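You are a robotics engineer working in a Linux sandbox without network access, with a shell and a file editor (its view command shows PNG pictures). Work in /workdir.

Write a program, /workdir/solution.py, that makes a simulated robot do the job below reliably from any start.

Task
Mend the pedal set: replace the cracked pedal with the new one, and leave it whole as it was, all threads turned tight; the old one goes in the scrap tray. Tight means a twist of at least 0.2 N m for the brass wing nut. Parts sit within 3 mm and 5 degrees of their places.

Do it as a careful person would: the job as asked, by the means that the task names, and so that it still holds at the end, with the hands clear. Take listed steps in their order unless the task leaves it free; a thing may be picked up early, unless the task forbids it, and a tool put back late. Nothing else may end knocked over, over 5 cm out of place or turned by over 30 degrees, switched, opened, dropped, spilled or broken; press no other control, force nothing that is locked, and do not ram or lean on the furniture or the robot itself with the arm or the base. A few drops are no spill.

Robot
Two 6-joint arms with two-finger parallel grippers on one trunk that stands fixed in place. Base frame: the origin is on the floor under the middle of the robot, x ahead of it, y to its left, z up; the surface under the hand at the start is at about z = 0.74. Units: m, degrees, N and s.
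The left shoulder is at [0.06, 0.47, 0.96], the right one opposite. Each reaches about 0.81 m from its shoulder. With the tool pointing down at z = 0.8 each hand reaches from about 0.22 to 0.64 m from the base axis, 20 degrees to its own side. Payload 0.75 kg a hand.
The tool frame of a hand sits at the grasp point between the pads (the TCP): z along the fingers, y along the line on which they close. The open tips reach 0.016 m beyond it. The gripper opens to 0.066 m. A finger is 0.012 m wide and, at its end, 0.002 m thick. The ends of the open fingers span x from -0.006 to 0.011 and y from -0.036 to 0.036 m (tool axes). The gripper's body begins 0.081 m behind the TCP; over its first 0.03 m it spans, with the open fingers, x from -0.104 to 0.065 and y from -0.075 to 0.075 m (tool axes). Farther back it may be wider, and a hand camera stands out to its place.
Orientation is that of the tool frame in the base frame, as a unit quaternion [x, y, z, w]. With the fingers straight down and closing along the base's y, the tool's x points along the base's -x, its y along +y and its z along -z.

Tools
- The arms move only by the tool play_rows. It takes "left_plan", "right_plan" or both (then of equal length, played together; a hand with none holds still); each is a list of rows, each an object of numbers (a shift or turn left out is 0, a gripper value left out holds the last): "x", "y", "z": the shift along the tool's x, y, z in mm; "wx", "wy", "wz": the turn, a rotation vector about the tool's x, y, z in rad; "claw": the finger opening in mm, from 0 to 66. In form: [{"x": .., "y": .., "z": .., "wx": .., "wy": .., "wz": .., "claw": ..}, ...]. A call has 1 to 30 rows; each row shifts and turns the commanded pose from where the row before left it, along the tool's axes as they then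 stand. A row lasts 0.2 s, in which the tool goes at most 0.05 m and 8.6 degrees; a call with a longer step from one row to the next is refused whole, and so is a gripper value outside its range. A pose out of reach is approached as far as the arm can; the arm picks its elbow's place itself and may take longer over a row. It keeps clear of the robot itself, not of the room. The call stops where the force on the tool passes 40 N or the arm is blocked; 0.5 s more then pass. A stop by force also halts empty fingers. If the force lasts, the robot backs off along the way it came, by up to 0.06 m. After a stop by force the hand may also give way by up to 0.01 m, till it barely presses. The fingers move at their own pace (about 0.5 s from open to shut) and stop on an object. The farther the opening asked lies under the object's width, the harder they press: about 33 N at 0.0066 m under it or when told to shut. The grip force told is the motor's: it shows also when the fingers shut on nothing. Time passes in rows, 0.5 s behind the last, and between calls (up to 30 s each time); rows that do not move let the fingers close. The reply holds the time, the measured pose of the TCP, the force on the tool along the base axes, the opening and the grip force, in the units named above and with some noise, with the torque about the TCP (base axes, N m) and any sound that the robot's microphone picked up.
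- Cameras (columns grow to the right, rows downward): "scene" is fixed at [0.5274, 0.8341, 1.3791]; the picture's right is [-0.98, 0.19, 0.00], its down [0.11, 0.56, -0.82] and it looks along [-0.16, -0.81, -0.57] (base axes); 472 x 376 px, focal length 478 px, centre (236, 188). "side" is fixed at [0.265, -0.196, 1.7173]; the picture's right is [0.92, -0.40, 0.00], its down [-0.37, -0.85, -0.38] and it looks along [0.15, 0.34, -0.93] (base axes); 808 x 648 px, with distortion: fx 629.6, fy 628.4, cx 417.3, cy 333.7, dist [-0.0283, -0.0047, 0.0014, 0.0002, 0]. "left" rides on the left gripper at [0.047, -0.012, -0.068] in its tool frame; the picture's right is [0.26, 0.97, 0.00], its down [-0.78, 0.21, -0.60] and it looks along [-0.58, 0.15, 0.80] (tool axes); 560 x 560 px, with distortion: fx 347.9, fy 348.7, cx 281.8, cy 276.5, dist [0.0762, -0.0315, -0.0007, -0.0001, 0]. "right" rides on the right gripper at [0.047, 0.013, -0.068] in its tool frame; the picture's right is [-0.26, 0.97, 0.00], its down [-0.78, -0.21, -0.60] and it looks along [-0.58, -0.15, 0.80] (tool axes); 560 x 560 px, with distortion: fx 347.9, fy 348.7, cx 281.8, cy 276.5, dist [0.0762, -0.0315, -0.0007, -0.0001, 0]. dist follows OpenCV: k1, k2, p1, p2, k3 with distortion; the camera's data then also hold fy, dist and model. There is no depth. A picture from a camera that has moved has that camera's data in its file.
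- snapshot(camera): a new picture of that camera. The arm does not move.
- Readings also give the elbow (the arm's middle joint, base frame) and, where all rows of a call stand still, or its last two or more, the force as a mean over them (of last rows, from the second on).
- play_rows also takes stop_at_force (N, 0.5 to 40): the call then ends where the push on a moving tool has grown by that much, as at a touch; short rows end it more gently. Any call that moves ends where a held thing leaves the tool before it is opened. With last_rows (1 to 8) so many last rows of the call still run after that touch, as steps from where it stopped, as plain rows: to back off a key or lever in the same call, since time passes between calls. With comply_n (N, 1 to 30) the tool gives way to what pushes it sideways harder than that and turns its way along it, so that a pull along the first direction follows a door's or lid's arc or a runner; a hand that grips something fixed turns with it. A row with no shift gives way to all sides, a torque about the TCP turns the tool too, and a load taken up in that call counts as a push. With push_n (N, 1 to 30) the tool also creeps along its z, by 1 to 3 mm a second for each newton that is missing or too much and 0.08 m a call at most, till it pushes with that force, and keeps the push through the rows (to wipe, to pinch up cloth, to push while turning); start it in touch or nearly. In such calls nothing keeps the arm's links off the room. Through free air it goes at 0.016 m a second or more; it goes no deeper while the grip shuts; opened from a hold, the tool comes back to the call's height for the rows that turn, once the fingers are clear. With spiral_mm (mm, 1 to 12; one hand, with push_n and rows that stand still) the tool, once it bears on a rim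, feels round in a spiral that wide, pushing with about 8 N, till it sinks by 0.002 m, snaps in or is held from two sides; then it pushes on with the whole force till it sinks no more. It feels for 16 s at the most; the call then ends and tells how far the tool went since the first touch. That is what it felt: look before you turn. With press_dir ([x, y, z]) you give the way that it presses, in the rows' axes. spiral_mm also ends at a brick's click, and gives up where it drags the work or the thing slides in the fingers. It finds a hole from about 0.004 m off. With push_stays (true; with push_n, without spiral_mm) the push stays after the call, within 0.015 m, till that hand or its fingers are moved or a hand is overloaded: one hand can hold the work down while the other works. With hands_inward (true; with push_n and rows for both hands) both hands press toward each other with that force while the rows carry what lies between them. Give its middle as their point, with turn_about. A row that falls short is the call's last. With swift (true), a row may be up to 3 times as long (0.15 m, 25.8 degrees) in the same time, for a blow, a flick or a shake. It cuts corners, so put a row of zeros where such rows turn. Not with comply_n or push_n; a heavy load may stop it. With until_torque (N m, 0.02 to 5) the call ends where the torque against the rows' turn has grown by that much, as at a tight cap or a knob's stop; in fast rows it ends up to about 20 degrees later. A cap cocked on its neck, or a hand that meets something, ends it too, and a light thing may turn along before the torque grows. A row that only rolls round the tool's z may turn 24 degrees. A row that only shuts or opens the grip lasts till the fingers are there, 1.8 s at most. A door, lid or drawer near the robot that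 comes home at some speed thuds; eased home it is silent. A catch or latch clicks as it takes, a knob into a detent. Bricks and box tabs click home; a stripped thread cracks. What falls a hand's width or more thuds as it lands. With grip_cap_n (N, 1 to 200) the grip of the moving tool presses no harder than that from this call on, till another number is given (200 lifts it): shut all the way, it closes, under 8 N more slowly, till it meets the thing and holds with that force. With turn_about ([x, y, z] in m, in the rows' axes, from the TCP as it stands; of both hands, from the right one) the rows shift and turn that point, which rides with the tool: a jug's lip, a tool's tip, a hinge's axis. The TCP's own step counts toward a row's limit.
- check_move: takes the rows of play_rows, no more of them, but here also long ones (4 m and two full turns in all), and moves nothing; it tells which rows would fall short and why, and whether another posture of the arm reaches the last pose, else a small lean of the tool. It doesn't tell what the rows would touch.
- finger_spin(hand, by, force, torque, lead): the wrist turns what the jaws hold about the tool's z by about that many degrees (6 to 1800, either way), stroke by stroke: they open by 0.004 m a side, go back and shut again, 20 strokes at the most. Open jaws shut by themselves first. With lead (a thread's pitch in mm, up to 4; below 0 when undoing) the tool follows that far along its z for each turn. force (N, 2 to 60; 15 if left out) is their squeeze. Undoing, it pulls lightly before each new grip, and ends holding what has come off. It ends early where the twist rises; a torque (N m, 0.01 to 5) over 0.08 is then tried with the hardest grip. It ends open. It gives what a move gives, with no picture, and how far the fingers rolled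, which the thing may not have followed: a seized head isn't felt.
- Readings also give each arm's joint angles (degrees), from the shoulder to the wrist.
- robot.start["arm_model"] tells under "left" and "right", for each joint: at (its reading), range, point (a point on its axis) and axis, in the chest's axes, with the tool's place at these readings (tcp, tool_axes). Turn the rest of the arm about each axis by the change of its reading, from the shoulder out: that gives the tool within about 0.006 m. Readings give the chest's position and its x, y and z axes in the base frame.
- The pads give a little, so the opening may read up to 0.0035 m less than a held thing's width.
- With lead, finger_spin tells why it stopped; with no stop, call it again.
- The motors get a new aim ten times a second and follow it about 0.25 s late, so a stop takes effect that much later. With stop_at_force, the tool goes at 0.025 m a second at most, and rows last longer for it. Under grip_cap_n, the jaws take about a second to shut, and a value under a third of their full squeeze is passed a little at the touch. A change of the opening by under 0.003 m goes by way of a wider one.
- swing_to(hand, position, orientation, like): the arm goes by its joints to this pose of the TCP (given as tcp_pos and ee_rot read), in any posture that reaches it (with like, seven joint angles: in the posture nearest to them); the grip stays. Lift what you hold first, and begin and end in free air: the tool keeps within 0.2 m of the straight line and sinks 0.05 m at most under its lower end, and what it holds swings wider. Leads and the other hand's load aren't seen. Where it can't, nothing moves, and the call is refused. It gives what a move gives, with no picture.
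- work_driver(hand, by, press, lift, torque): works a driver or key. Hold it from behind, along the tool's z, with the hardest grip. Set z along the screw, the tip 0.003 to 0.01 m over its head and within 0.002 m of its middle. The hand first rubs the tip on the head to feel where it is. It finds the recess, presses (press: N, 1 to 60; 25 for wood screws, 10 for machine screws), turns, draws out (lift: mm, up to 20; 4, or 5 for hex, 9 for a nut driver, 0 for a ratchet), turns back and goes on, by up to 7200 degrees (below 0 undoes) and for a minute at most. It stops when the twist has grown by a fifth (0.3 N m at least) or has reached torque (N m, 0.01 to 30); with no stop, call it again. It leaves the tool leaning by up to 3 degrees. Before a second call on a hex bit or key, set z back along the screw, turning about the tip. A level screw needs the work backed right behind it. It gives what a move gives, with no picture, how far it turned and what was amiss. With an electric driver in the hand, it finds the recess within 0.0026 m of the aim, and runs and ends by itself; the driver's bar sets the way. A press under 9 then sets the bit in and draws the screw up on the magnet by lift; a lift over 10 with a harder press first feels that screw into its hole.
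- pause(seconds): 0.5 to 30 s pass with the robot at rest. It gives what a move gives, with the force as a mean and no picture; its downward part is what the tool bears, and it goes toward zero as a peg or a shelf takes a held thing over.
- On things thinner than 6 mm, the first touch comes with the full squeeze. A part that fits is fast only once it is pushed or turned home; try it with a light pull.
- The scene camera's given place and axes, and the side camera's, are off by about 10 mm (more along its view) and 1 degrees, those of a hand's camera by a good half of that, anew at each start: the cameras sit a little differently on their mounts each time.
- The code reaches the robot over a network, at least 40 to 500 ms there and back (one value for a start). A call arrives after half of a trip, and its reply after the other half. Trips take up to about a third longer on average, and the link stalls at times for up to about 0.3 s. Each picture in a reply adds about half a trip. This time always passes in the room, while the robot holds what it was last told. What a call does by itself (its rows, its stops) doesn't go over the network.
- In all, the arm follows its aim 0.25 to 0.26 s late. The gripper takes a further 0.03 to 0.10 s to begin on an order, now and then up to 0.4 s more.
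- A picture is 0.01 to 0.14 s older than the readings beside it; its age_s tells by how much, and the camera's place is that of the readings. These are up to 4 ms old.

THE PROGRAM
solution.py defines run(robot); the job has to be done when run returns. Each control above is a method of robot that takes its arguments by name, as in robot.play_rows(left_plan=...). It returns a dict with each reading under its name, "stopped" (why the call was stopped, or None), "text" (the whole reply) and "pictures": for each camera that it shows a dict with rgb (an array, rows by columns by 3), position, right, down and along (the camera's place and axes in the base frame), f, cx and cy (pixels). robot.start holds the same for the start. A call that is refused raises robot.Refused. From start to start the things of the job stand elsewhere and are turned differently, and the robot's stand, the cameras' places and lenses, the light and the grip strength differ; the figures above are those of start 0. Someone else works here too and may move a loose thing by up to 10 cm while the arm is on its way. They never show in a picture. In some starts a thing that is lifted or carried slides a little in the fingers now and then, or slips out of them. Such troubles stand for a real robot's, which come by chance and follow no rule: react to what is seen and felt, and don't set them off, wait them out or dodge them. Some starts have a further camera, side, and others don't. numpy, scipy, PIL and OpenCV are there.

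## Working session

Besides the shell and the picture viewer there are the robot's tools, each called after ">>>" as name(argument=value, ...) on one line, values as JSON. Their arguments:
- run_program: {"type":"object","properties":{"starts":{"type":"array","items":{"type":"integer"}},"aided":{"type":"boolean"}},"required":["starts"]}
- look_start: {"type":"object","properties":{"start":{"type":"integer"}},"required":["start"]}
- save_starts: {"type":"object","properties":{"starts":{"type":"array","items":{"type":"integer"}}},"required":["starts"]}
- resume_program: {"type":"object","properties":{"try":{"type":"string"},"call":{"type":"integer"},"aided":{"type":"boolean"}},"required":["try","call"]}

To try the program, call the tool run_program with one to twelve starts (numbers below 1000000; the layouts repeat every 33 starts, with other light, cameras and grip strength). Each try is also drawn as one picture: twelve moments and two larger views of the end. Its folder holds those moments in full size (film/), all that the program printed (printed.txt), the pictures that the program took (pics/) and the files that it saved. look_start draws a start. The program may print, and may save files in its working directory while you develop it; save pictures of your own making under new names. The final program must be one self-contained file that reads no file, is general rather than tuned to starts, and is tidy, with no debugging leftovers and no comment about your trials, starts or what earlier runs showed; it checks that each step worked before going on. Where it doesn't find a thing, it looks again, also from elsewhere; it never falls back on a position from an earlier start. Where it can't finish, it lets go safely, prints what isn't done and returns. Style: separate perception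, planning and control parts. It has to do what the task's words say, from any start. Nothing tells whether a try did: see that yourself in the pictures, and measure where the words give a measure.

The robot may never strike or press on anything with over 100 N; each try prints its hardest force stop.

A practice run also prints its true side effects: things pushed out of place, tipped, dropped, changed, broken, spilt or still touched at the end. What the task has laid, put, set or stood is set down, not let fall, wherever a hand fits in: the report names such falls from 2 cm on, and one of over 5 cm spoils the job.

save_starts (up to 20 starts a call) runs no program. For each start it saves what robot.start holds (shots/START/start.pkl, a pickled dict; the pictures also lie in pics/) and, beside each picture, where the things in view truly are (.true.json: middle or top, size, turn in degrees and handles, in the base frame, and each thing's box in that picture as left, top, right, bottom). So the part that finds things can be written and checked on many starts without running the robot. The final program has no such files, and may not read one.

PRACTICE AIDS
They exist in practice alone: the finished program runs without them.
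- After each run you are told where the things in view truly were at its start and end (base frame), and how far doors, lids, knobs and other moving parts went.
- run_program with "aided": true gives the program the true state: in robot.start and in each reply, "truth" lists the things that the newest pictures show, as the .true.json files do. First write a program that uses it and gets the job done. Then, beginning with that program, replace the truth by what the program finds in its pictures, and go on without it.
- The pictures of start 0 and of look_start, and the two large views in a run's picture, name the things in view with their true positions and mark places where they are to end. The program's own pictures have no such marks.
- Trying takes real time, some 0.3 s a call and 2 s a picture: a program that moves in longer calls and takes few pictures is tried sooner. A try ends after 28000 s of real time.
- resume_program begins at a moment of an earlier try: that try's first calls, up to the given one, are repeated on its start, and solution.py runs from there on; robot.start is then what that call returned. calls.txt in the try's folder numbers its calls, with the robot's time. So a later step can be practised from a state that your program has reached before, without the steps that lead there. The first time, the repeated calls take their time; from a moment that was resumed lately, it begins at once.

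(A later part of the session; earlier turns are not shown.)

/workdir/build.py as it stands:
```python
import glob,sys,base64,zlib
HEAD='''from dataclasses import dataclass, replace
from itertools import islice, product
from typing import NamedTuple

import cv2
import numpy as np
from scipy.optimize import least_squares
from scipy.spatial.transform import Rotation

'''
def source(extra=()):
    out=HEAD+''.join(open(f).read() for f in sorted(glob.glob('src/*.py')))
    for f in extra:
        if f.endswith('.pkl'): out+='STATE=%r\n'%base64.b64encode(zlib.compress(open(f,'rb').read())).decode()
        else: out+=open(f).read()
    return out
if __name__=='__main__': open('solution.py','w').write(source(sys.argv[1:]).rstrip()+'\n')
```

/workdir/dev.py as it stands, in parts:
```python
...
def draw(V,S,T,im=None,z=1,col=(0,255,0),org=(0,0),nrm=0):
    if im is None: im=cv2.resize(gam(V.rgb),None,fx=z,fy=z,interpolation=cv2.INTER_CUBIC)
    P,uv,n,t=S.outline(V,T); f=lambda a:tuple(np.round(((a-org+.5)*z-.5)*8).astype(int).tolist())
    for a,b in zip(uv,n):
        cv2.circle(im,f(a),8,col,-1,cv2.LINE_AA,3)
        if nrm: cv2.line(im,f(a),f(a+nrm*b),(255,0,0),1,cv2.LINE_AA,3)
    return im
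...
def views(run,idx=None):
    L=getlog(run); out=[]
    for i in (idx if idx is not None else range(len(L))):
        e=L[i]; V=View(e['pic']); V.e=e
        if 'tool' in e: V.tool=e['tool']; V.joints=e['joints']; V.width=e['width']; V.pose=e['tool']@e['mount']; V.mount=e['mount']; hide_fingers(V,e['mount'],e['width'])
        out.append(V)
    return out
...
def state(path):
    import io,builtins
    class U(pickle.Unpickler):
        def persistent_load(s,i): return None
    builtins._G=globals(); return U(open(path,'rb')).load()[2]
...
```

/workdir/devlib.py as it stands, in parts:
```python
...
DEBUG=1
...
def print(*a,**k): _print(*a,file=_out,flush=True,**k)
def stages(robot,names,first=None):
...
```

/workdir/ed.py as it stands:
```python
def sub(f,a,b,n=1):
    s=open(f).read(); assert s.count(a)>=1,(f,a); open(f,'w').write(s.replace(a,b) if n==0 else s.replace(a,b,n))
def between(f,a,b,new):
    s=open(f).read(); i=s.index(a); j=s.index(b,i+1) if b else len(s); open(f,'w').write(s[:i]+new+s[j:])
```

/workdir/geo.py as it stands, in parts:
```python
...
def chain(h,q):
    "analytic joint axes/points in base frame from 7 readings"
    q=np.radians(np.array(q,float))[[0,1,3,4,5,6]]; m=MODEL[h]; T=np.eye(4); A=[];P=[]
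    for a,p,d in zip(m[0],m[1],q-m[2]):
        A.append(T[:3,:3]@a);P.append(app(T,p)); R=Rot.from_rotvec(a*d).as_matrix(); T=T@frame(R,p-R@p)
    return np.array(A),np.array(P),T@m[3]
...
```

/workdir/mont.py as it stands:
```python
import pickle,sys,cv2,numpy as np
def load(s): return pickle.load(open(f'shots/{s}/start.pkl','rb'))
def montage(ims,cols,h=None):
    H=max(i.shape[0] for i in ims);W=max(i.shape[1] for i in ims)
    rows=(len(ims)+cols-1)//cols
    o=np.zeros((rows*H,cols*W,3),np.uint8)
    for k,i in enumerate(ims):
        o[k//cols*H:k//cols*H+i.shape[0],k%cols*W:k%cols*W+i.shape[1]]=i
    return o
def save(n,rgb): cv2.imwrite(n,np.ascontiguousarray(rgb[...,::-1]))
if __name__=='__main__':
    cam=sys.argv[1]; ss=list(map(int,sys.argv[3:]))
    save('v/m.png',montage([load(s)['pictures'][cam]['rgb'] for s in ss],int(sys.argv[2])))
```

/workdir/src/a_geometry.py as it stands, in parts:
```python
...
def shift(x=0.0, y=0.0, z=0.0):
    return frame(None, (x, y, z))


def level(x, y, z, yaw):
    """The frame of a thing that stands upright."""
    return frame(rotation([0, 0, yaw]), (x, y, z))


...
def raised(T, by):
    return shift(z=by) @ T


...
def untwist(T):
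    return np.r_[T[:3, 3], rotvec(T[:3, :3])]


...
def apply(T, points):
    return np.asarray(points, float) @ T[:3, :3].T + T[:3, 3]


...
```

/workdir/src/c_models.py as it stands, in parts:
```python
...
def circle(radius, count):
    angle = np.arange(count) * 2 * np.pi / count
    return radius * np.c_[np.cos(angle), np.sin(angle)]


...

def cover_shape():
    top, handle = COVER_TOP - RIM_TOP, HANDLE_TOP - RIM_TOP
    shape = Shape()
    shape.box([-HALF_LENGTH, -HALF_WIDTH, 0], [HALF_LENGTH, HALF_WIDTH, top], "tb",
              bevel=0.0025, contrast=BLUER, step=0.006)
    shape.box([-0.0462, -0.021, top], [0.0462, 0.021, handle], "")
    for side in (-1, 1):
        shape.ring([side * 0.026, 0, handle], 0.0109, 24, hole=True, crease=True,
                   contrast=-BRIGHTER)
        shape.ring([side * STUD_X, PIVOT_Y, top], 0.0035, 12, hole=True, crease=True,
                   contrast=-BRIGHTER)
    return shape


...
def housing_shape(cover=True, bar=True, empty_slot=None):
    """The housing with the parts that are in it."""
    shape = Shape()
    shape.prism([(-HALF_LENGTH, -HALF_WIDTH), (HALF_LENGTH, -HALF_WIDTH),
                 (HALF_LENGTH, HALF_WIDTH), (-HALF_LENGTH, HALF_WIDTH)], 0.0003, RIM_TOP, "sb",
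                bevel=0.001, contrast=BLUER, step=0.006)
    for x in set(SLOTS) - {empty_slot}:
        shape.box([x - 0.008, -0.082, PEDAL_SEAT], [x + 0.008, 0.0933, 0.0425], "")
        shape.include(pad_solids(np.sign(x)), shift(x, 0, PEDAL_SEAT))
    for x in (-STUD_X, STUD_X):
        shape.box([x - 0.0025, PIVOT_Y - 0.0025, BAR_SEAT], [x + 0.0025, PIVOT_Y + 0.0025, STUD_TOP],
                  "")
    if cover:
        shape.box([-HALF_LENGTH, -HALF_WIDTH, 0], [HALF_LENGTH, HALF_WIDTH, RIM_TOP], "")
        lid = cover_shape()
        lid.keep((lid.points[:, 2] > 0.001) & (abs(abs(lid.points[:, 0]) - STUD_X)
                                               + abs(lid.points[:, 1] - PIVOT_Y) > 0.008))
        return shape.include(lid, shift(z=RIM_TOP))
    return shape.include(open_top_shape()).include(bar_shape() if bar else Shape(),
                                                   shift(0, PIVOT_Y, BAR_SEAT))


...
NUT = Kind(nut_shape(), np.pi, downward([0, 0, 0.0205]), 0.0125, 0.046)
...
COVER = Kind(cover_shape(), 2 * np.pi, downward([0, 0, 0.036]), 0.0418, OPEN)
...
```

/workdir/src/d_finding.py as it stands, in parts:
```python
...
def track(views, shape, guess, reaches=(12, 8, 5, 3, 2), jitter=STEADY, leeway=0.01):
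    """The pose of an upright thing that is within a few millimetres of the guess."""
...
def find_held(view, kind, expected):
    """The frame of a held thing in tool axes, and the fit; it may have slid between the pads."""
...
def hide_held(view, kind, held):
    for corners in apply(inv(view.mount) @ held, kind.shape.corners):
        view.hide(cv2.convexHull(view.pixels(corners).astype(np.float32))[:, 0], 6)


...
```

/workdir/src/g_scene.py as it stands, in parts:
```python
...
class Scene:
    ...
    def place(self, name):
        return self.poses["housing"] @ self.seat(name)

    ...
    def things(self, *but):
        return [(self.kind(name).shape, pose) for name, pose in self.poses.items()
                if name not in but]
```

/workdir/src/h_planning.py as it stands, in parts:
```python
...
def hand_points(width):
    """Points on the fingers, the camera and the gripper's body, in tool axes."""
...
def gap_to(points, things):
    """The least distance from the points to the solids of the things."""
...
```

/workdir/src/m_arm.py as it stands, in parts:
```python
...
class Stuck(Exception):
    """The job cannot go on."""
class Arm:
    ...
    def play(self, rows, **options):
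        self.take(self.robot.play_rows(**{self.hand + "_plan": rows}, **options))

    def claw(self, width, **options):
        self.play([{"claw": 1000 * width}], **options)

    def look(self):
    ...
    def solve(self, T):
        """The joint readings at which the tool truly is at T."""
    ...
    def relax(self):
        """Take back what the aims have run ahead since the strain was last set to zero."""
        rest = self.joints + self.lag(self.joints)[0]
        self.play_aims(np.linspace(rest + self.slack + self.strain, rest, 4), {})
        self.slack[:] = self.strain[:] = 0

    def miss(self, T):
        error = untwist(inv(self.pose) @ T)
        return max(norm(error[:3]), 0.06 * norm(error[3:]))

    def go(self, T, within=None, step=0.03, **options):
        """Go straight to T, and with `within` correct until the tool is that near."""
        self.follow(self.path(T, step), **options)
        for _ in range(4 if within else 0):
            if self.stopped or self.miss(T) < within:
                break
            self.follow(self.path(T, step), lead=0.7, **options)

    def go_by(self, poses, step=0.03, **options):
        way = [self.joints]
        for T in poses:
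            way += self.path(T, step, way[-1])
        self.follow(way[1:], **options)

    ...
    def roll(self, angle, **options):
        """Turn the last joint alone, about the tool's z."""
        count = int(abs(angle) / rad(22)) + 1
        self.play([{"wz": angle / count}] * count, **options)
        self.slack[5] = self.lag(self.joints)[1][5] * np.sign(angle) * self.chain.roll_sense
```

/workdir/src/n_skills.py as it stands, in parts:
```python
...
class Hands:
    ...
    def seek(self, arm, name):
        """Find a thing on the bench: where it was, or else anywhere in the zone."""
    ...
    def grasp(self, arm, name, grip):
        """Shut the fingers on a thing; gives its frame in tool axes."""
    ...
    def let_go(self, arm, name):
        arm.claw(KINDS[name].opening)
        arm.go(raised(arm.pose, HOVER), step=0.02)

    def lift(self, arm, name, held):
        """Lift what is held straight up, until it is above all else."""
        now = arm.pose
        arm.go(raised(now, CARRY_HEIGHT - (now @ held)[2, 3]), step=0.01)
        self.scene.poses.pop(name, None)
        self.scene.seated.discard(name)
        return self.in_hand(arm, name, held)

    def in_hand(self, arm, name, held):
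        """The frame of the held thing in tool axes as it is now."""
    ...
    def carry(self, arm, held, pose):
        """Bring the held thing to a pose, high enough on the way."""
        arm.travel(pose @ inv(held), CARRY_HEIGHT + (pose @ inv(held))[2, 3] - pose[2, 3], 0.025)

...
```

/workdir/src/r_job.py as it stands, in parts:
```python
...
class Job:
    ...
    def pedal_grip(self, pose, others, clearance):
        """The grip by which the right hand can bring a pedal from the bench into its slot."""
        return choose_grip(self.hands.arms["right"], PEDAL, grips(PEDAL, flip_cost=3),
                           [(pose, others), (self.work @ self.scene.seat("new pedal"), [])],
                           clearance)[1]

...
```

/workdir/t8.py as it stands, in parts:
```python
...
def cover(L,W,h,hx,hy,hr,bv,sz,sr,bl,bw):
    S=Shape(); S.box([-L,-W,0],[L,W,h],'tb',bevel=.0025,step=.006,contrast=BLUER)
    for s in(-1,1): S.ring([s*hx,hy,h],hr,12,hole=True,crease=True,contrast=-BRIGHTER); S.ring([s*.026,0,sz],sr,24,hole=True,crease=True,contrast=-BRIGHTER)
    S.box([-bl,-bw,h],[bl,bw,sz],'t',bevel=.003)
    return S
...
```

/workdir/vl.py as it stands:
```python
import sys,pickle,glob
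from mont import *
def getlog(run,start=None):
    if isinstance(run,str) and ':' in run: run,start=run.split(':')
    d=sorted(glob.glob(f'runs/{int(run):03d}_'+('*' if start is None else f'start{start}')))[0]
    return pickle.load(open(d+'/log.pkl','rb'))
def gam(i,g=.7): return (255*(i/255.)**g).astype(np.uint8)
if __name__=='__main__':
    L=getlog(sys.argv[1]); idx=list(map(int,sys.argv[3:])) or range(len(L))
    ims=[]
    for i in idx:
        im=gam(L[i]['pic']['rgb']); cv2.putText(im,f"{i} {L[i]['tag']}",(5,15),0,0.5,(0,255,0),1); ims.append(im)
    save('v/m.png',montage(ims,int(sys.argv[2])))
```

```bash
cd /workdir
python3 - <<'EOF'
from ed import *
between('src/m_arm.py','    def trim(','    def go_by(','')
EOF
cat > src/o_fitting.py <<'EOF'
# ======================================================================================
# Control: fitting parts into the housing
# ======================================================================================

# For each kind of part: the narrow places on its way down, each as the height over the bench at
# which it may catch and that at which it is through; and the points of its underside that may.
OVER_STUD = ((STUD_TOP, STUD_TOP - 0.003),)
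GATES = {PEDAL: (((RIM_TOP, 0.053), (0.0435, 0.037)), [[0, -0.06, 0], [0, 0.06, 0]]),
         BAR: (OVER_STUD, [[-STUD_X, 0, 0], [STUD_X, 0, 0]]),
         COVER: (OVER_STUD, [[-STUD_X, PIVOT_Y, 0], [STUD_X, PIVOT_Y, 0]]),
         NUT: (OVER_STUD, [[0, 0, 0]])}
SEARCH = np.vstack([np.zeros((2, 2)), circle(0.0012, 6)[[0, 3, 1, 4, 2, 5]]])


def at_height(pose, height):
    return raised(pose, BENCH + height - pose[2, 3])


def height_of(arm, held):
    return (arm.pose @ held)[2, 3] - BENCH


def aim(hands, arm, name, held):
    """With the part over its place, see both anew; gives the part's frame in tool axes."""
    kind, scene = KINDS[name], hands.scene
    view = hands.look(arm)
    held, fit = find_held(view, kind, held)
    if DEBUG: print('  aim held share %.2f n %d' % (fit.share, fit.count), fit.x * 1e3)
    if kind is not COVER:
        hide_held(view, kind, held)
        pose, fit = track([view], scene.kind("housing").shape, scene.poses["housing"], (8, 5, 3, 2))
        if DEBUG: print('  aim track share %.2f n %d' % (fit.share, fit.count), fit.x * 1e3, fit.spread * 1e3)
        if fit.share > 0.6 and fit.count > 30:
            scene.poses["housing"] = pose
    return held


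def peck(arm, held, goal, catch, through):
    """Lower the part at the goal, and where it catches rub it lightly round; True if it went."""
    arm.go(at_height(goal, catch + 0.003) @ inv(held), within=0.0007, step=0.004)
    if DEBUG: print('   above', untwist(inv(at_height(goal, catch)) @ arm.pose @ held) * 1e3)
    arm.strain[:] = 0
    arm.go(at_height(goal, through - 0.002) @ inv(held), step=0.002)
    for radius in (0.0015, 0.0025):
        if DEBUG: print('     at', untwist(inv(at_height(goal, catch)) @ arm.pose @ held) * 1e3, arm.force)
        if height_of(arm, held) < through:
            return True
        level_now = at_height(goal, height_of(arm, held) - 0.001)
        arm.go_by([shift(*step) @ level_now @ inv(held) for step in [*circle(radius, 8), (0, 0)]])
    if DEBUG: print('     at', untwist(inv(at_height(goal, catch)) @ arm.pose @ held) * 1e3, arm.force)
    if height_of(arm, held) < through:
        return True
    arm.relax()
    return False


def lower_home(arm, held, height):
    """Lower a part that is in its guides to that height, or as far as it goes easily."""
    for _ in range(8):
        left, before = height_of(arm, held) - height, arm.pose
        if left < 0.001:
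            break
        step = min(left + 0.0015, 0.01)
        arm.go(raised(before, -step), step=0.003)
        if DEBUG: print('   down %.1f' % (1e3 * (height_of(arm, held) - height)), arm.force)
        if before[2, 3] - arm.pose[2, 3] < step - 0.005:
            break


def insert(hands, arm, name, held, turn=np.eye(4), short=0.0):
    """Bring a held part into its place, or to `short` above it; gives its frame in tool axes."""
    scene, (gates, points) = hands.scene, GATES[KINDS[name]]
    over = gates[0][0] + 0.016
    hands.carry(arm, held, at_height(scene.place(name) @ turn, over))
    for _ in range(4):
        held = aim(hands, arm, name, held)
        seat = raised(scene.place(name) @ turn, short)
        if all(any(peck(arm, held, shift(*offset) @ seat, *gate) for offset in SEARCH)
               for gate in gates):
            lower_home(arm, held, seat[2, 3] - BENCH)
            held = hands.in_hand(arm, name, held)
            off = apply(arm.pose @ held, points) - apply(seat, points)
            if DEBUG: print('   home', off.ravel() * 1e3)
            if abs(off).max() < 0.004:
                return held
        arm.go(raised(arm.pose, over - height_of(arm, held)), step=0.005)
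    raise Stuck(f"the {name} does not go in")


EOF
cat > e.py <<'EOF'
def trial(h,arm,n,held,k):
    for i in range(k):
        print('TRY',n,i,arm.robot.n); held=insert(h,arm,n,held)
        if i<k-1: arm.go(raised(arm.pose,.11-height_of(arm,held)),step=.005); arm.go(shift(0,.03 if arm.hand=='left' else -.03)@arm.pose)
    h.scene.seated.add(n); h.let_go(arm,n)
def pedal(J):
    h=J.hands; arm=h.use('right'); n='new pedal'
    h.seek(arm,n); g=J.pedal_grip(J.scene.poses[n],J.scene.things(n),.001)
    trial(h,arm,n,h.lift(arm,n,h.grasp(arm,n,g)),4)
def part(n):
    def f(J):
        h=J.hands; hand,g,spot=J.spots[n]; arm=h.use(hand); h.seek(arm,'housing'); h.seek(arm,n)
        trial(h,arm,n,h.lift(arm,n,h.grasp(arm,n,g)),3)
    return f
def run(robot): stages(robot,[('_pedal',pedal),('_bar',part('bar')),('covered',part('cover'))])
EOF
python3 build.py devlib.py runs/017_start28/state_apart.pkl e.py
```

```text
(no output)
```

>>> resume_program(try="017_start28", call=501)

```text
start 28: the program ran to its end; ended at 1033 s after 266 calls; force stops 0; side effects: pedal cover is still touched; picture: runs/023_start28/film.png
truly, at the start (base frame, m): pedal housing middle [0.453, 0.217, 0.783], turned -91.0 degrees; left pedal middle [0.424, 0.284, 0.779], turned -91.0 degrees; middle pedal middle [0.423, 0.217, 0.779], turned -91.0 degrees; new pedal middle [0.381, -0.015, 0.75], turned 78.0 degrees; housing cover middle [0.453, 0.217, 0.815], turned -91.0 degrees; brass wing nut middle [0.472, 0.309, 0.822], turned -91.0 degrees; brass wing nut middle [0.47, 0.125, 0.822], turned -91.0 degrees; cracked pedal middle [0.422, 0.151, 0.779], turned -91.0 degrees; brass scrap top [0.427, -0.202, 0.744], turned -90.0 degrees; felt hammer head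 middle [0.339, 0.565, 0.779], turned -90.0 degrees; scrap tray middle [0.427, -0.202, 0.754], turned -90.0 degrees; hammer rest rail middle [0.432, 0.492, 0.748], turned -1.0 degrees; felt hammer head middle [0.339, 0.597, 0.779], turned -90.0 degrees; felt hammer head middle [0.339, 0.629, 0.779], turned -90.0 degrees; felt hammer head middle [0.339, 0.661, 0.779], turned -90.0 degrees; head rack middle [0.335, 0.645, 0.761], turned -90.0 degrees
truly, at the end (base frame, m): pedal housing middle [0.349, 0.069, 0.783], turned -91.0 degrees; left pedal middle [0.32, 0.136, 0.779], turned -91.0 degrees; middle pedal middle [0.319, 0.07, 0.779], turned -91.0 degrees; new pedal middle [0.317, 0.003, 0.779], turned -91.0 degrees; keeper bar middle [0.366, 0.069, 0.79], turned -91.0 degrees; housing cover middle [0.348, 0.071, 0.854], turned -91.0 degrees; brass wing nut middle [0.462, 0.192, 0.749], turned -23.0 degrees; brass wing nut middle [0.283, -0.125, 0.749], turned -112.0 degrees; cracked pedal middle [0.428, -0.201, 0.754], turned -90.0 degrees; brass scrap top [0.427, -0.202, 0.744], turned -90.0 degrees; white mailer left front ear middle [0.268, -0.464, 0.741], turned to -0.0 degrees (shut 90.0, open 0.0); white mailer left outer wall middle [0.355, -0.457, 0.741], turned to -0.0 degrees (shut 90.0, open 0.0); white mailer left wall top middle [0.355, -0.425, 0.741], turned to 0.0 degrees (shut 90.0, open 0.0); white mailer left inner wall middle [0.355, -0.393, 0.741], turned to 0.0 degrees (shut 90.0, open 0.0); white mailer front wall middle [0.267, -0.58, 0.741], turned to 0.0 degrees (shut 90.0, open 0.0); white mailer middle [0.355, -0.58, 0.741], turned -90.0 degrees
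truly, parts that move: white mailer left inner wall turns from 90 (shut) to 0 (open) degrees: 0 at the start, 0 to 0 on the way, 0 at the end; white mailer left wall top turns from 90 (shut) to 0 (open) degrees: 0 at the start, 0 to 0 on the way, 0 at the end; white mailer left outer wall turns from 90 (shut) to 0 (open) degrees: -0 at the start, -0 to -0 on the way, -0 at the end; white mailer left front ear turns from 90 (shut) to 0 (open) degrees: -0 at the start, -0 to -0 on the way, -0 at the end; white mailer front wall turns from 90 (shut) to 0 (open) degrees: 0 at the start, 0 to 0 on the way, 0 at the end
FAILED covered 767 Stuck('the cover does not go in')
```

```bash
cd /workdir && cat $(ls -d runs/* | tail -1)/trace.txt | grep -v 'held\|down' | sed 's/  */ /g' | cut -c1-130 | head -120
```

```text
== _pedal call 501 t 697 cpu 1
 seek new pedal True (array([373.48, -99.71]), '79.8', '0.73')
 recheck new pedal [ 1.19 2.57 -2.51]
 reach new pedal [-0.44 -0.15 -0.25 2.62 5.05 2.14]
 width 0.0156
TRY new pedal 0 521
 aim track share 0.84 n 72 [-0.03 -0.27 -1.8 ] [0.34 0.34 1.41]
 above [ 1.19 -1.12 1.17 -1.32 -8.65 1.09]
 at [ 0.98 -1.12 -3.35 -1.19 -2.64 1.07] [-0.3 -1.2 -1.2]
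 above [ 1.32 1.62 4.88 0.77 -2.65 1.02]
 at [-1.16 -0.05 -4.91 3.06 7.25 2.96] [ 0.9 -0.5 -0.3]
 at [-0.26 -0.08 -6.82 0.98 -0.74 -5.07] [-3.5 -7.2 -3.4]
 home [-1.05 0.36 0.34 -1.07 -0.46 0.22]
TRY new pedal 1 541
 aim track share 0.85 n 80 [ 0.04 -0.01 -0.79] [0.34 0.34 1.38]
 above [-0.42 0.21 1.67 -1.98 2.94 1.19]
 at [ 0.47 -0.38 -4.66 2.1 2.8 3.04] [ 0.8 0.5 -0.8]
 above [ 0.72 -0.29 2.05 -4.03 -1.03 3.06]
 at [-1.53 2.05 0.55 10.34 10.59 -1.08] [0.4 1. 3.5]
 at [-0.53 -0.23 -2.99 0.11 0.81 -1.03] [ -6.3 -11.1 -1.9]
 at [ 0.74 -1.14 -6.9 -1.97 -5.17 -3.08] [ -7.4 -12.7 -3.3]
 home [-1.06 0.46 0.72 -1.07 -0.16 0.57]
TRY new pedal 2 561
 aim track share 0.84 n 73 [-0.21 0.08 -0.08] [0.34 0.34 1.4 ]
 above [ 0.97 1.29 2.33 2.54 -2.07 -1.38]
 at [-1.43 -1.02 -4.68 2.69 1.87 2.57] [ 1.3 -1.7 -0.9]
 above [ 1.34 -0.4 -0.98 -3.45 -1.95 0.52]
 at [ 0.76 -0.06 -7.03 -1.4 -4.05 -3.56] [ -8. -14.8 -0.8]
 home [-0.15 1.28 0.89 -0.17 0.6 1.12]
TRY new pedal 3 579
 aim track share 0.82 n 67 [ 0.37 -0.03 0.48] [0.34 0.34 1.4 ]
 above [ 0.83 -1.27 1.9 -4.56 -4.89 1.78]
 at [ 0.31 -0.48 -5.84 -0.44 -0.99 3.68] [-4.2 -6.4 -1.8]
 above [-0.7 -0. 3.75 -0.35 3.01 -0.32]
 at [-1.85 0.91 0.34 5.82 8.85 1.61] [-4.6 -6.8 7.3]
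 at [ 0.6 -0.05 -8.01 -4.46 -2.91 -0.42] [ -6.3 -14.5 -1.8]
 home [ 0.07 -0.38 0.98 0.07 -0.36 1.29]
== _bar call 598 t 817 cpu 4
 seek housing True (array([352.71, 70.53]), '-91.0', '0.81')
 seek bar True (array([387.32, 403.11]), '180.0', '1.00')
 recheck bar [ 0.47 -0.11 0.36]
 reach bar [ 0.21 -0.14 0.44 1.89 -0.47 -2.62]
 width 0.0229
TRY bar 0 620
 aim track share 1.00 n 59 [-0.57 -0.84 0.93] [0.33 0.36 1.43]
 above [ 2.08 0.1 3.81 4.05 -6.07 0.19]
 at [ 0.92 -1.19 -2.28 1.01 -0.59 -0.19] [ 0. -1.3 3.4]
 at [ 0.03 -1.38 -4.18 -3.33 3.57 2.6 ] [ 8.7 -11.5 -2.3]
 home [-0.99 0.34 -0.21 -1.15 0.34 -0. ]
TRY bar 1 637
 aim track share 0.97 n 73 [-0.01 -0.06 -0.42] [0.33 0.35 1.41]
 above [ 1.34 -0.23 2.27 -3.28 -3.32 5.75]
 at [-0.04 -0.63 -4.3 0.72 -1.97 -0.48] [ 0.3 -1.2 2.2]
 home [-0.47 0.63 -0.39 -0.84 0.64 0.21]
TRY bar 2 652
 aim track share 0.93 n 70 [0.07 0.11 0.52] [0.33 0.36 1.44]
 above [ 0.34 -0.5 2.89 0.42 -1.74 -2. ]
 at [-1.14 -0. -0.59 1.68 2.45 0.62] [-0.1 0.4 10.1]
 at [-0.32 -0.99 -6.52 -6.96 2.27 -2.54] [ 9.8 -11.8 -3.9]
 home [-1.03 0.46 0.07 -1.37 0.47 0.77]
== covered call 668 t 915 cpu 7
 seek housing True (array([351.25, 72.38]), '-90.9', '0.93')
 seek cover True (array([407.32, 291.5 ]), '179.9', '0.90')
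 recheck cover [-0.39 0.2 0.78]
 reach cover [-3.1 -0.78 0.78 1.99 -9.6 -2.82]
 width 0.0419
TRY cover 0 686
 above [-1.49 -0.31 5.98 -3.49 0.22 0.1 ]
 at [-2.74 1.08 0.01 0.6 1.61 2.39] [-3.8 5.8 1.8]
 at [ 1.31 1.41 -1.02 -0.65 -2.68 2.49] [ 6. -10.7 -1.2]
 at [ 0.55 1.1 -2.88 7.76 -2.63 -0.76] [ 9. -11.8 -4.9]
 above [-0.38 0.41 3.41 2.24 0.21 2.67]
 at [-0.1 -0.36 -2.9 -2.22 1.48 -0.48] [-1.3 1.8 -0.3]
 at [-0.48 -0.29 -4.99 3.34 -1.3 -3.71] [ 7.6 -12.1 -6.7]
 home [-0.81 -1.24 -1.52 0.94 -1.2 3.07]
TRY cover 1 711
 above [ 0.51 -1.67 0.96 -1.8 -0.74 -0.71]
 at [-0.07 -1.09 -2.12 3.67 -0.7 -4.01] [-0.6 -0.8 -0.2]
 at [-0.23 -1.24 -6.29 -6.18 8.99 2.07] [ 8.4 -15.8 -7.4]
 home [-0.8 -0.69 -1.91 -0.69 -0.59 4.11]
 above [ 1.35 0.09 3.65 -2.24 -8.65 0.97]
 at [-0.8 0.03 -3.3 6.02 -5.87 0.06] [ 0.7 -1.1 -0.7]
 home [-1.62 -0.17 -1.51 0.55 -0.11 4.03]
 above [-0.5 0.92 3.63 -0.21 2.27 0.81]
 at [-0.52 -0.46 -5.02 2.66 -6.47 5.35] [ 1.5 -0.8 0.5]
 home [-1.46 -0.39 -0.94 0.8 -0.34 4.12]
 above [-1.53 0.87 2.03 1.46 5.24 -0.45]
 at [-0.77 -0.48 -6.62 -1.52 -0.62 -1.19] [ 1.4 -1.9 -0.6]
 home [-0.95 -0.66 -1.49 1.08 -0.6 4.19]
Traceback (most recent call last):
 File "solution.py", line 1848, in stages
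 print('==',name,'call',R.n,'t %.0f'%R.last['t'],'cpu %.0f'%time.process_time()); R.tag=name; f(J)
 ~^^^
 File "solution.py", line 1867, in f
 trial(h,arm,n,h.lift(arm,n,h.grasp(arm,n,g)),3)
 ~~~~~^^^^^^^^^^^^^^^^^^^^^^^^^^^^^^^^^^^^^^^^^^
 File "solution.py", line 1857, in trial
 File "solution.py", line 1579, in insert
 raise Stuck(f"the {name} does not go in")
<run_path>.Stuck: the cover does not go in
```

```bash
cd /workdir && sed -n '/== covered/,$p' runs/023_start28/trace.txt | grep 'held\|down\|home' | sed 's/  */ /g' | cut -c1-100 | head -24; cat > t19.py <<'EOF'
from dev import *
L=getlog('23:28'); VT=[]
for V in views('23:28',[len(L)-2,len(L)-1]):
    T,f=find_held(V,COVER,inv(COVER.grip)@shift(-.003)); print(f.share,f.x*1e3); VT.append(draw(V,COVER.shape,f.placings[0],z=1.6))
save('v/m.png',montage(VT,2))
EOF
python3 t19.py
```

```text
 held cover share 0.93 n 85 [-0.23 -0.04 0.33 -2.82 6.96 -4.71] [0.04 0.03 0.08 1.23 0.81 0.85]
 aim held share 0.58 n 52 [ -0.05 0.07 -0.52 3.62 -28.79 0.28]
 down 17.6 [-0.9 -0.5 0.6]
 down 7.4 [-0.1 -1.5 -0.2]
 down 1.2 [ 0.7 -1.1 5. ]
 down 1.1 [ 0. -0.2 7.1]
 down 0.9 [-0.1 0.8 12.3]
 held cover share 0.62 n 56 [ 0.26 0.18 0.11 3.83 -11.87 9.55] [0.04 0.05 0.1 1.4 0.83 2.02]
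 home [-0.81 -1.24 -1.52 0.94 -1.2 3.07]
 aim held share 0.57 n 52 [ 0.1 -0.09 -0.58 6.97 -18.78 -2.2 ]
 down 15.8 [-0.4 -1.8 1. ]
 down 6.6 [ 0.5 -3. 0.9]
 down 2.1 [ 1.3 -2.5 4.5]
 down 1.4 [ 0. -2.5 9.7]
 down 1.3 [ 2. -3.8 14.4]
 down 1.3 [ 0.2 -2.9 16.3]
 down 1.2 [-2.1 1. 20.4]
 down 1.0 [-2.6 1. 24.2]
 held cover share 0.54 n 49 [ 0.46 0.12 -0.15 3.56 -27.23 0.81] [0.05 0.07 0.12 1.79 0.9 2.42]
 home [-0.8 -0.69 -1.91 -0.69 -0.59 4.11]
 aim held share 0.87 n 79 [-0. -0.12 0.83 -4.21 29.19 -4.91]
 down 17.9 [ 1.3 -0.5 0.4]
 down 7.6 [-0.3 -0.9 -0.1]
 down 0.5 [ 3.5 -5.2 6. ]
0.7 [ -0.427   0.162  -0.21   15.459 -47.928  -2.498]
0.6666666666666666 [ -0.409   0.129  -0.208  13.895 -46.579  -2.57 ]
```

View /workdir/v/m.png

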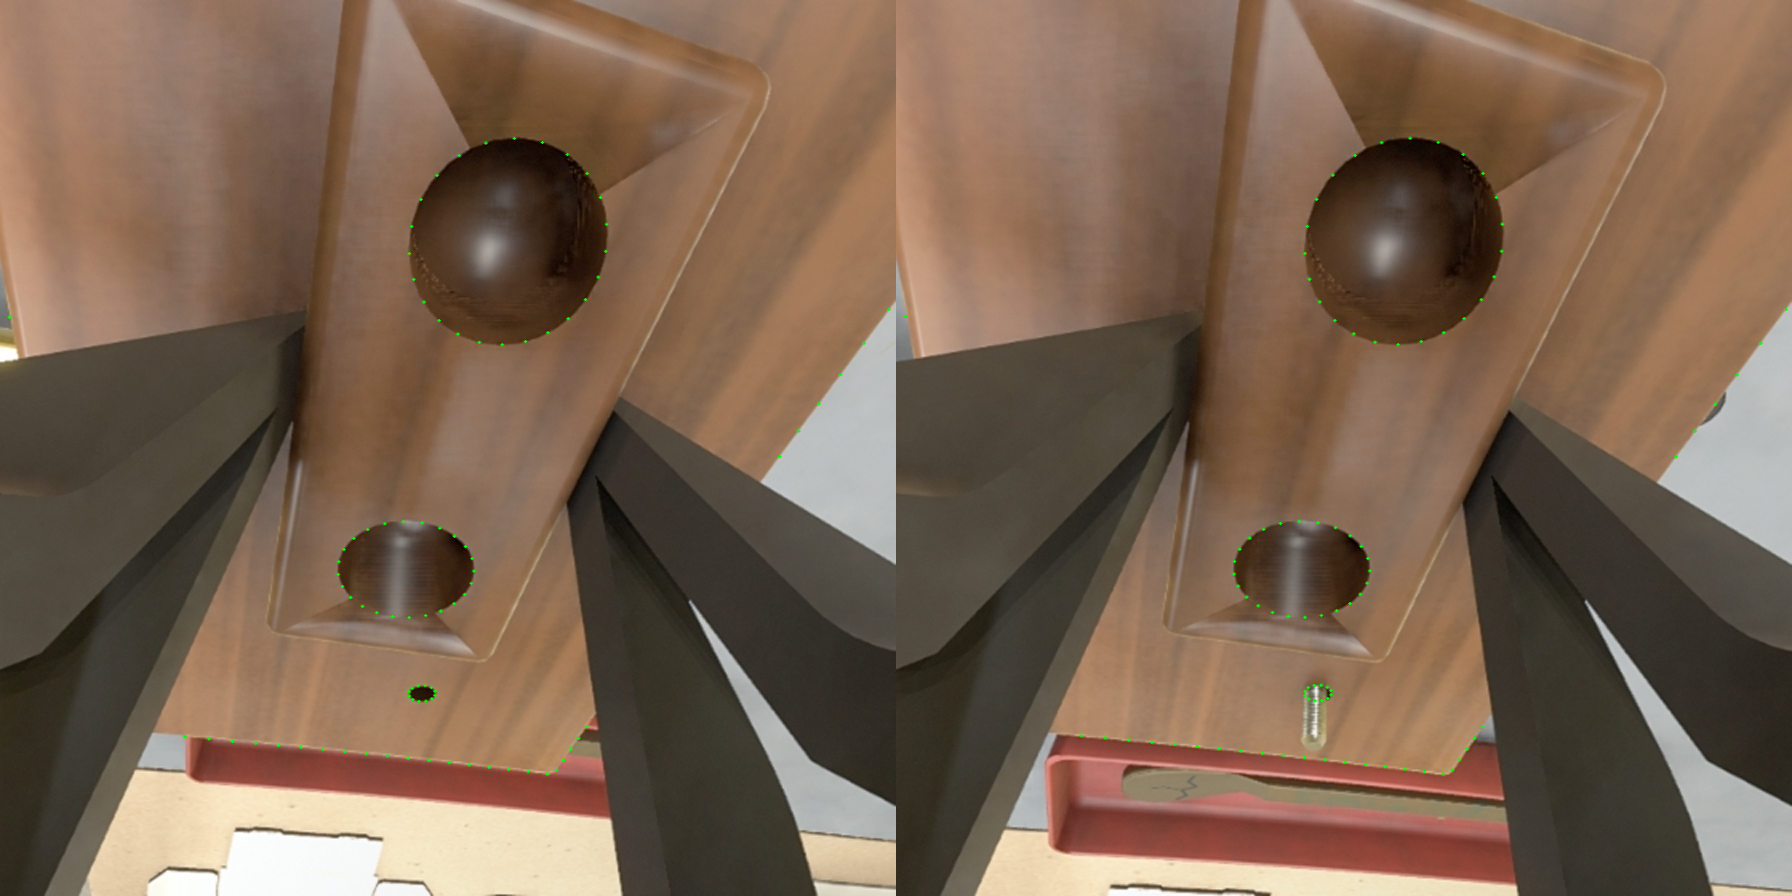

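```bash
cd /workdir
python3 - <<'EOF'
from ed import *
f='src/c_models.py'
sub(f,"def cover_shape():","def cover_shape(contrast=ANY):")
sub(f,"bevel=0.0025, contrast=BLUER, step=0.006)","bevel=0.0025, contrast=contrast, step=0.006)")
sub(f,"lid = cover_shape()","lid = cover_shape(BLUER)")
sub('src/o_fitting.py',"< step - 0.005:","< max(0.0005, step - 0.005):")
EOF
cat > t19.py <<'EOF'
from dev import *
L=getlog('23:28'); idx=[i for i,e in enumerate(L) if e['tag']=='covered' and e['width']<.05]; T=inv(COVER.grip)@shift(-.003)
for V in views('23:28',idx):
    T,f=find_held(V,COVER,T); print('%.2f'%f.share,untwist(T@COVER.grip)*1e3, untwist(V.tool@T)[3:5]*1e3)
EOF
python3 t19.py
cat > e.py <<'EOF'
def fit(h,arm,n,g):
    insert(h,arm,n,h.lift(arm,n,h.grasp(arm,n,g))); h.scene.seated.add(n); h.let_go(arm,n)
def pedal(J):
    h=J.hands; arm=h.use('right'); n='new pedal'
    h.seek(arm,n); fit(h,arm,n,J.pedal_grip(J.scene.poses[n],J.scene.things(n),.001))
def part(n):
    def f(J):
        h=J.hands; hand,g,spot=J.spots[n]; arm=h.use(hand); h.seek(arm,'housing'); h.seek(arm,n); fit(h,arm,n,g)
    return f
def nut(n):
    def f(J):
        h=J.hands; S=h.scene; arm=h.use(J.spots[n][0]); h.seek(arm,'housing'); h.seek(arm,n)
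        g=min([level(0,0,0,rad(a))@NUT.grip for a in (-22.5,157.5)],key=lambda g:abs(arm.solve(S.poses[n]@g)[5]))
        held=h.lift(arm,n,h.grasp(arm,n,g))
        turn=min([level(0,0,0,rad(a)) for a in range(0,360,15)],key=lambda t:abs(arm.solve(S.place(n)@t@inv(held))[5]+arm.chain.roll_sense*np.pi/2))
        held=insert(h,arm,n,held,turn,.007); start=arm.pose; seat=S.place(n); z0=start[2,3]
        for k in range(1,22):
            arm.claw(0); w=arm.width; before=arm.pose; q=arm.joints[5]
            arm.play([{'wz':np.pi/30}]*30,until_torque=.15); 
            print(k,w,'%.0f'%np.degrees(arm.joints[5]-q),apply(inv(seat),[before[:3,3],arm.pose[:3,3]]).ravel()*1e3,arm.force,arm.torque[2])
            if arm.stopped: break
            start[:2,3]=(before+arm.pose)[:2,3]/2
            arm.claw(NUT.opening); arm.roll(-np.pi); T=raised(start,-min(k*.0005,z0-seat[2,3]-.0205))
            if arm.miss(T)>.0012: arm.go(T,within=.001)
            h.look(arm)
        q=arm.joints[5]
        for k in range(25):
            arm.play([{'wz':rad(1.5)},{},{},{}]); print('  t','%.1f'%np.degrees(arm.joints[5]-q),arm.torque[2],arm.width)
            if abs(arm.torque[2])>1.6: break
        arm.claw(NUT.opening); h.look(arm); h.let_go(arm,n)
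    return f
def run(robot): stages(robot,[('_pedal',pedal),('_bar',part('bar')),('covered',part('cover')),('_ln',nut('left nut'))])
EOF
python3 build.py devlib.py runs/017_start28/state_apart.pkl e.py
```

```text
0.22 [  2.973  -0.023   1.795 -12.757 -42.345  14.287] [122.039 131.858]
0.12 [  5.051   0.026  -0.083 -31.681 -34.969  18.469] [226.72  334.062]
0.96 [ 1.802 -0.049  0.31  -3.02   7.056  4.943] [ 8.021 -0.032]
0.97 [ 1.837 -0.049  0.321 -1.392  6.67   4.623] [-2.181  0.711]
0.89 [  2.07    0.023   0.327   3.335 -11.502   0.143] [-0.171 -3.599]
0.95 [  2.143  -0.008   0.306   2.713 -16.085   0.365] [20.624  6.415]
0.88 [  2.565   0.091   0.145   9.17  -49.911   1.205] [-0.064 -3.234]
0.93 [  2.555   0.108   0.131  10.342 -50.491   1.113] [ 2.625 18.088]
0.88 [  2.508   0.178   0.06   14.027 -46.048   1.197] [ 2.195 -6.051]
0.94 [  2.525   0.165   0.012  15.387 -46.984   1.402] [2.047 9.416]
0.88 [  2.49    0.182  -0.033  15.795 -41.673   1.197] [ 1.648 -5.249]
0.94 [  2.566   0.164  -0.067  15.485 -49.067   2.709] [3.606 4.666]
0.89 [  2.565   0.136  -0.019  12.727 -49.059   2.959] [ 1.037 -4.665]
```

>>> resume_program(try="017_start28", call=501)

```text
start 28: the program ran to its end; ended at 857 s after 113 calls; force stops 1, the hardest at 40 N; side effects: none; picture: runs/024_start28/film.png
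truly, at the start (base frame, m): pedal housing middle [0.453, 0.217, 0.783], turned -91.0 degrees; left pedal middle [0.424, 0.284, 0.779], turned -91.0 degrees; middle pedal middle [0.423, 0.217, 0.779], turned -91.0 degrees; new pedal middle [0.381, -0.015, 0.75], turned 78.0 degrees; housing cover middle [0.453, 0.217, 0.815], turned -91.0 degrees; brass wing nut middle [0.472, 0.309, 0.822], turned -91.0 degrees; brass wing nut middle [0.47, 0.125, 0.822], turned -91.0 degrees; cracked pedal middle [0.422, 0.151, 0.779], turned -91.0 degrees; brass scrap top [0.427, -0.202, 0.744], turned -90.0 degrees; felt hammer head middle [0.339, 0.565, 0.779], turned -90.0 degrees; scrap tray middle [0.427, -0.202, 0.754], turned -90.0 degrees; hammer rest rail middle [0.432, 0.492, 0.748], turned -1.0 degrees; felt hammer head middle [0.339, 0.597, 0.779], turned -90.0 degrees; felt hammer head middle [0.339, 0.629, 0.779], turned -90.0 degrees; felt hammer head middle [0.339, 0.661, 0.779], turned -90.0 degrees; head rack middle [0.335, 0.645, 0.761], turned -90.0 degrees
truly, at the end (base frame, m): pedal housing middle [0.349, 0.068, 0.783], turned -91.0 degrees; left pedal middle [0.32, 0.135, 0.779], turned -91.0 degrees; middle pedal middle [0.319, 0.069, 0.779], turned -91.0 degrees; new pedal middle [0.318, 0.001, 0.779], turned -91.0 degrees; keeper bar middle [0.367, 0.068, 0.79], turned -91.0 degrees; housing cover middle [0.349, 0.068, 0.815], turned -91.0 degrees; brass wing nut middle [0.463, 0.194, 0.749], turned -23.0 degrees; brass wing nut middle [0.283, -0.125, 0.749], turned -112.0 degrees; cracked pedal middle [0.428, -0.201, 0.754], turned -90.0 degrees; brass scrap top [0.427, -0.202, 0.744], turned -90.0 degrees; white mailer left front ear middle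 [0.268, -0.464, 0.741], turned to -0.0 degrees (shut 90.0, open 0.0); white mailer left outer wall middle [0.355, -0.457, 0.741], turned to -0.0 degrees (shut 90.0, open 0.0); white mailer left wall top middle [0.355, -0.425, 0.741], turned to 0.0 degrees (shut 90.0, open 0.0); leaflet middle [0.747, 0.133, 0.873], turned -94.0 degrees; white mailer left inner wall middle [0.355, -0.393, 0.741], turned to 0.0 degrees (shut 90.0, open 0.0); white mailer front wall middle [0.267, -0.58, 0.741], turned to 0.0 degrees (shut 90.0, open 0.0)
truly, parts that move: white mailer left inner wall turns from 90 (shut) to 0 (open) degrees: 0 at the start, 0 to 0 on the way, 0 at the end; white mailer left wall top turns from 90 (shut) to 0 (open) degrees: 0 at the start, 0 to 0 on the way, 0 at the end; white mailer left outer wall turns from 90 (shut) to 0 (open) degrees: -0 at the start, -0 to -0 on the way, -0 at the end; white mailer left front ear turns from 90 (shut) to 0 (open) degrees: -0 at the start, -0 to -0 on the way, -0 at the end; white mailer front wall turns from 90 (shut) to 0 (open) degrees: 0 at the start, 0 to 0 on the way, 0 at the end
FAILED _ln 614 Retry('the fingers did not get the left nut')
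```

```bash
cd /workdir && sed -n '/== covered/,$p' $(ls -d runs/* | tail -1)/trace.txt | grep -v 'down' | sed 's/  */ /g' | cut -c1-200 | head -120
```

```text
== covered call 566 t 795 cpu 5
 seek housing True (array([351.35, 72.36]), '-90.9', '0.93')
 seek cover True (array([408.61, 291.13]), '179.9', '0.92')
 recheck cover [ 0.89 -0.26 0.36]
 reach cover [ 0.7 1.45 -0.8 -3.85 4.41 5.32]
 width 0.0419
 held cover share 0.94 n 87 [-0.5 -0.07 0.18 -5.32 1.23 2.6 ] [0.04 0.03 0.07 0.98 0.67 0.82]
 aim held share 0.96 n 89 [-0.01 0.01 0.12 1.51 -1.01 0.61]
 above [-0.37 0.07 2.97 -0.48 1.12 0.68]
 at [-0.19 -0.31 -0.54 0.9 -3.21 3.11] [ 2.4 -1.9 7.3]
 at [ 0.55 0.72 -7.72 -0.72 0.95 -0.02] [ 8.7 -12.8 -6.2]
 held cover share 0.90 n 84 [ 0.07 -0.01 -0.02 -0.31 -3.72 -0.4 ] [0.04 0.03 0.07 0.89 0.65 0.83]
 home [ 1.38 -0.88 0.45 0.5 -0.86 0.76]
CHECKPOINT covered call 596
== _ln call 596 t 835 cpu 6
 seek housing True (array([352.23, 71.95]), '-90.9', '0.97')
 seek left nut True (array([462.51, 196.2 ]), '157.3', '1.00')
 recheck left nut [ 0.56 -0. 12.67]
 [611] stopped in row 3 (left hand): the force on the tool passed its limit at 40 N (the readings are from after the stop); the commanded pose is now the measured one
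 reach left nut [ -6.33 7.11 -10.15 -5.23 -27.49 -13.28]
 width 0.0
Traceback (most recent call last):
 File "solution.py", line 1848, in stages
 print('==',name,'call',R.n,'t %.0f'%R.last['t'],'cpu %.0f'%time.process_time()); R.tag=name; f(J)
 ~^^^
 File "solution.py", line 1868, in f
 held=h.lift(arm,n,h.grasp(arm,n,g))
 ~~~~~~~^^^^^^^^^
 File "solution.py", line 1437, in grasp
 raise Retry(f"the fingers did not get the {name}")
<run_path>.Retry: the fingers did not get the left nut
```

```bash
cd /workdir && cat > t19.py <<'EOF'
from dev import *
J=state('runs/024_start28/state_covered.pkl'); S=J.scene; arm=J.hands.arms['left']
P=level(.4625,.1962,BENCH,rad(157.3))
for a in (-22.5,157.5):
    T=P@level(0,0,0,rad(a))@NUT.grip; pts=apply(T,hand_points(.046)); g=[gap_to(p[None],S.things('left nut')) for p in pts]; k=np.argsort(g)[:3]
    print(a,np.degrees(arm.solve(T)[5]).round(),np.array(g)[k],hand_points(.046)[k].ravel())
EOF
python3 t19.py; python3 vl.py 24:28 2 $(python3 -c "
from vl import *; n=len(getlog('24:28')); print(n-2,n-1)")
```

```text
-22.5 170.0 [0.    0.008 0.013] [-0.02   0.045 -0.03  -0.03   0.058 -0.06  -0.009  0.032  0.   ]
157.5 -10.0 [0.    0.003 0.008] [ 0.018 -0.045 -0.03   0.03  -0.035 -0.055  0.025 -0.058 -0.06 ]
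```

View /workdir/v/m.png

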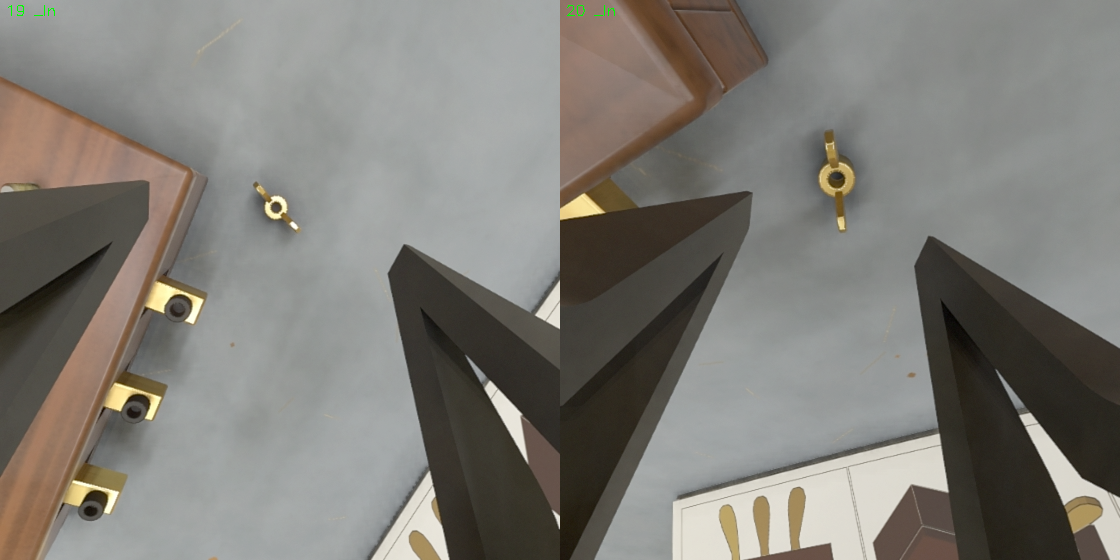

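```bash
cd /workdir
sed -i "s/^def run(robot).*/def run(robot): stages(robot,[('_rn',nut('right nut'))])/" e.py; python3 build.py devlib.py runs/024_start28/state_covered.pkl e.py
```

```text
(no output)
```

>>> resume_program(try="024_start28", call=596)

```text
start 28: the program ran to its end; ended at 1121 s after 169 calls; force stops 0; side effects: none; picture: runs/025_start28/film.png
truly, at the start (base frame, m): pedal housing middle [0.453, 0.217, 0.783], turned -91.0 degrees; left pedal middle [0.424, 0.284, 0.779], turned -91.0 degrees; middle pedal middle [0.423, 0.217, 0.779], turned -91.0 degrees; new pedal middle [0.381, -0.015, 0.75], turned 78.0 degrees; housing cover middle [0.453, 0.217, 0.815], turned -91.0 degrees; brass wing nut middle [0.472, 0.309, 0.822], turned -91.0 degrees; brass wing nut middle [0.47, 0.125, 0.822], turned -91.0 degrees; cracked pedal middle [0.422, 0.151, 0.779], turned -91.0 degrees; brass scrap top [0.427, -0.202, 0.744], turned -90.0 degrees; felt hammer head middle [0.339, 0.565, 0.779], turned -90.0 degrees; scrap tray middle [0.427, -0.202, 0.754], turned -90.0 degrees; hammer rest rail middle [0.432, 0.492, 0.748], turned -1.0 degrees; felt hammer head middle [0.339, 0.597, 0.779], turned -90.0 degrees; felt hammer head middle [0.339, 0.629, 0.779], turned -90.0 degrees; felt hammer head middle [0.339, 0.661, 0.779], turned -90.0 degrees; head rack middle [0.335, 0.645, 0.761], turned -90.0 degrees
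truly, at the end (base frame, m): pedal housing middle [0.347, 0.067, 0.783], turned -92.0 degrees; left pedal middle [0.32, 0.135, 0.779], turned -92.0 degrees; middle pedal middle [0.318, 0.069, 0.779], turned -92.0 degrees; new pedal middle [0.315, 0.002, 0.779], turned -92.0 degrees; keeper bar middle [0.365, 0.067, 0.79], turned -92.0 degrees; housing cover middle [0.348, 0.068, 0.815], turned -92.0 degrees; brass wing nut middle [0.462, 0.192, 0.749], turned -23.0 degrees; brass wing nut middle [0.362, -0.025, 0.822], turned -82.0 degrees; cracked pedal middle [0.428, -0.205, 0.754], turned -88.0 degrees; brass scrap top [0.427, -0.207, 0.744], turned -88.0 degrees; scrap tray middle [0.427, -0.207, 0.754], turned -88.0 degrees; felt hammer head middle [0.339, 0.565, 0.779], turned -90.0 degrees; felt hammer head middle [0.339, 0.597, 0.779], turned -90.0 degrees; felt hammer head middle [0.339, 0.629, 0.779], turned -90.0 degrees; hammer rest rail middle [0.432, 0.492, 0.748], turned -1.0 degrees; felt hammer head middle [0.339, 0.661, 0.779], turned -90.0 degrees
truly, parts that move: white mailer left inner wall turns from 90 (shut) to 0 (open) degrees: 0 at the start, 0 to 0 on the way, 0 at the end; white mailer left wall top turns from 90 (shut) to 0 (open) degrees: 0 at the start, 0 to 0 on the way, 0 at the end; white mailer left outer wall turns from 90 (shut) to 0 (open) degrees: -0 at the start, -0 to -0 on the way, -0 at the end; white mailer left front ear turns from 90 (shut) to 0 (open) degrees: -0 at the start, -0 to -0 on the way, -0 at the end; white mailer front wall turns from 90 (shut) to 0 (open) degrees: 0 at the start, 0 to 0 on the way, 0 at the end
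done 765 t 1121
```

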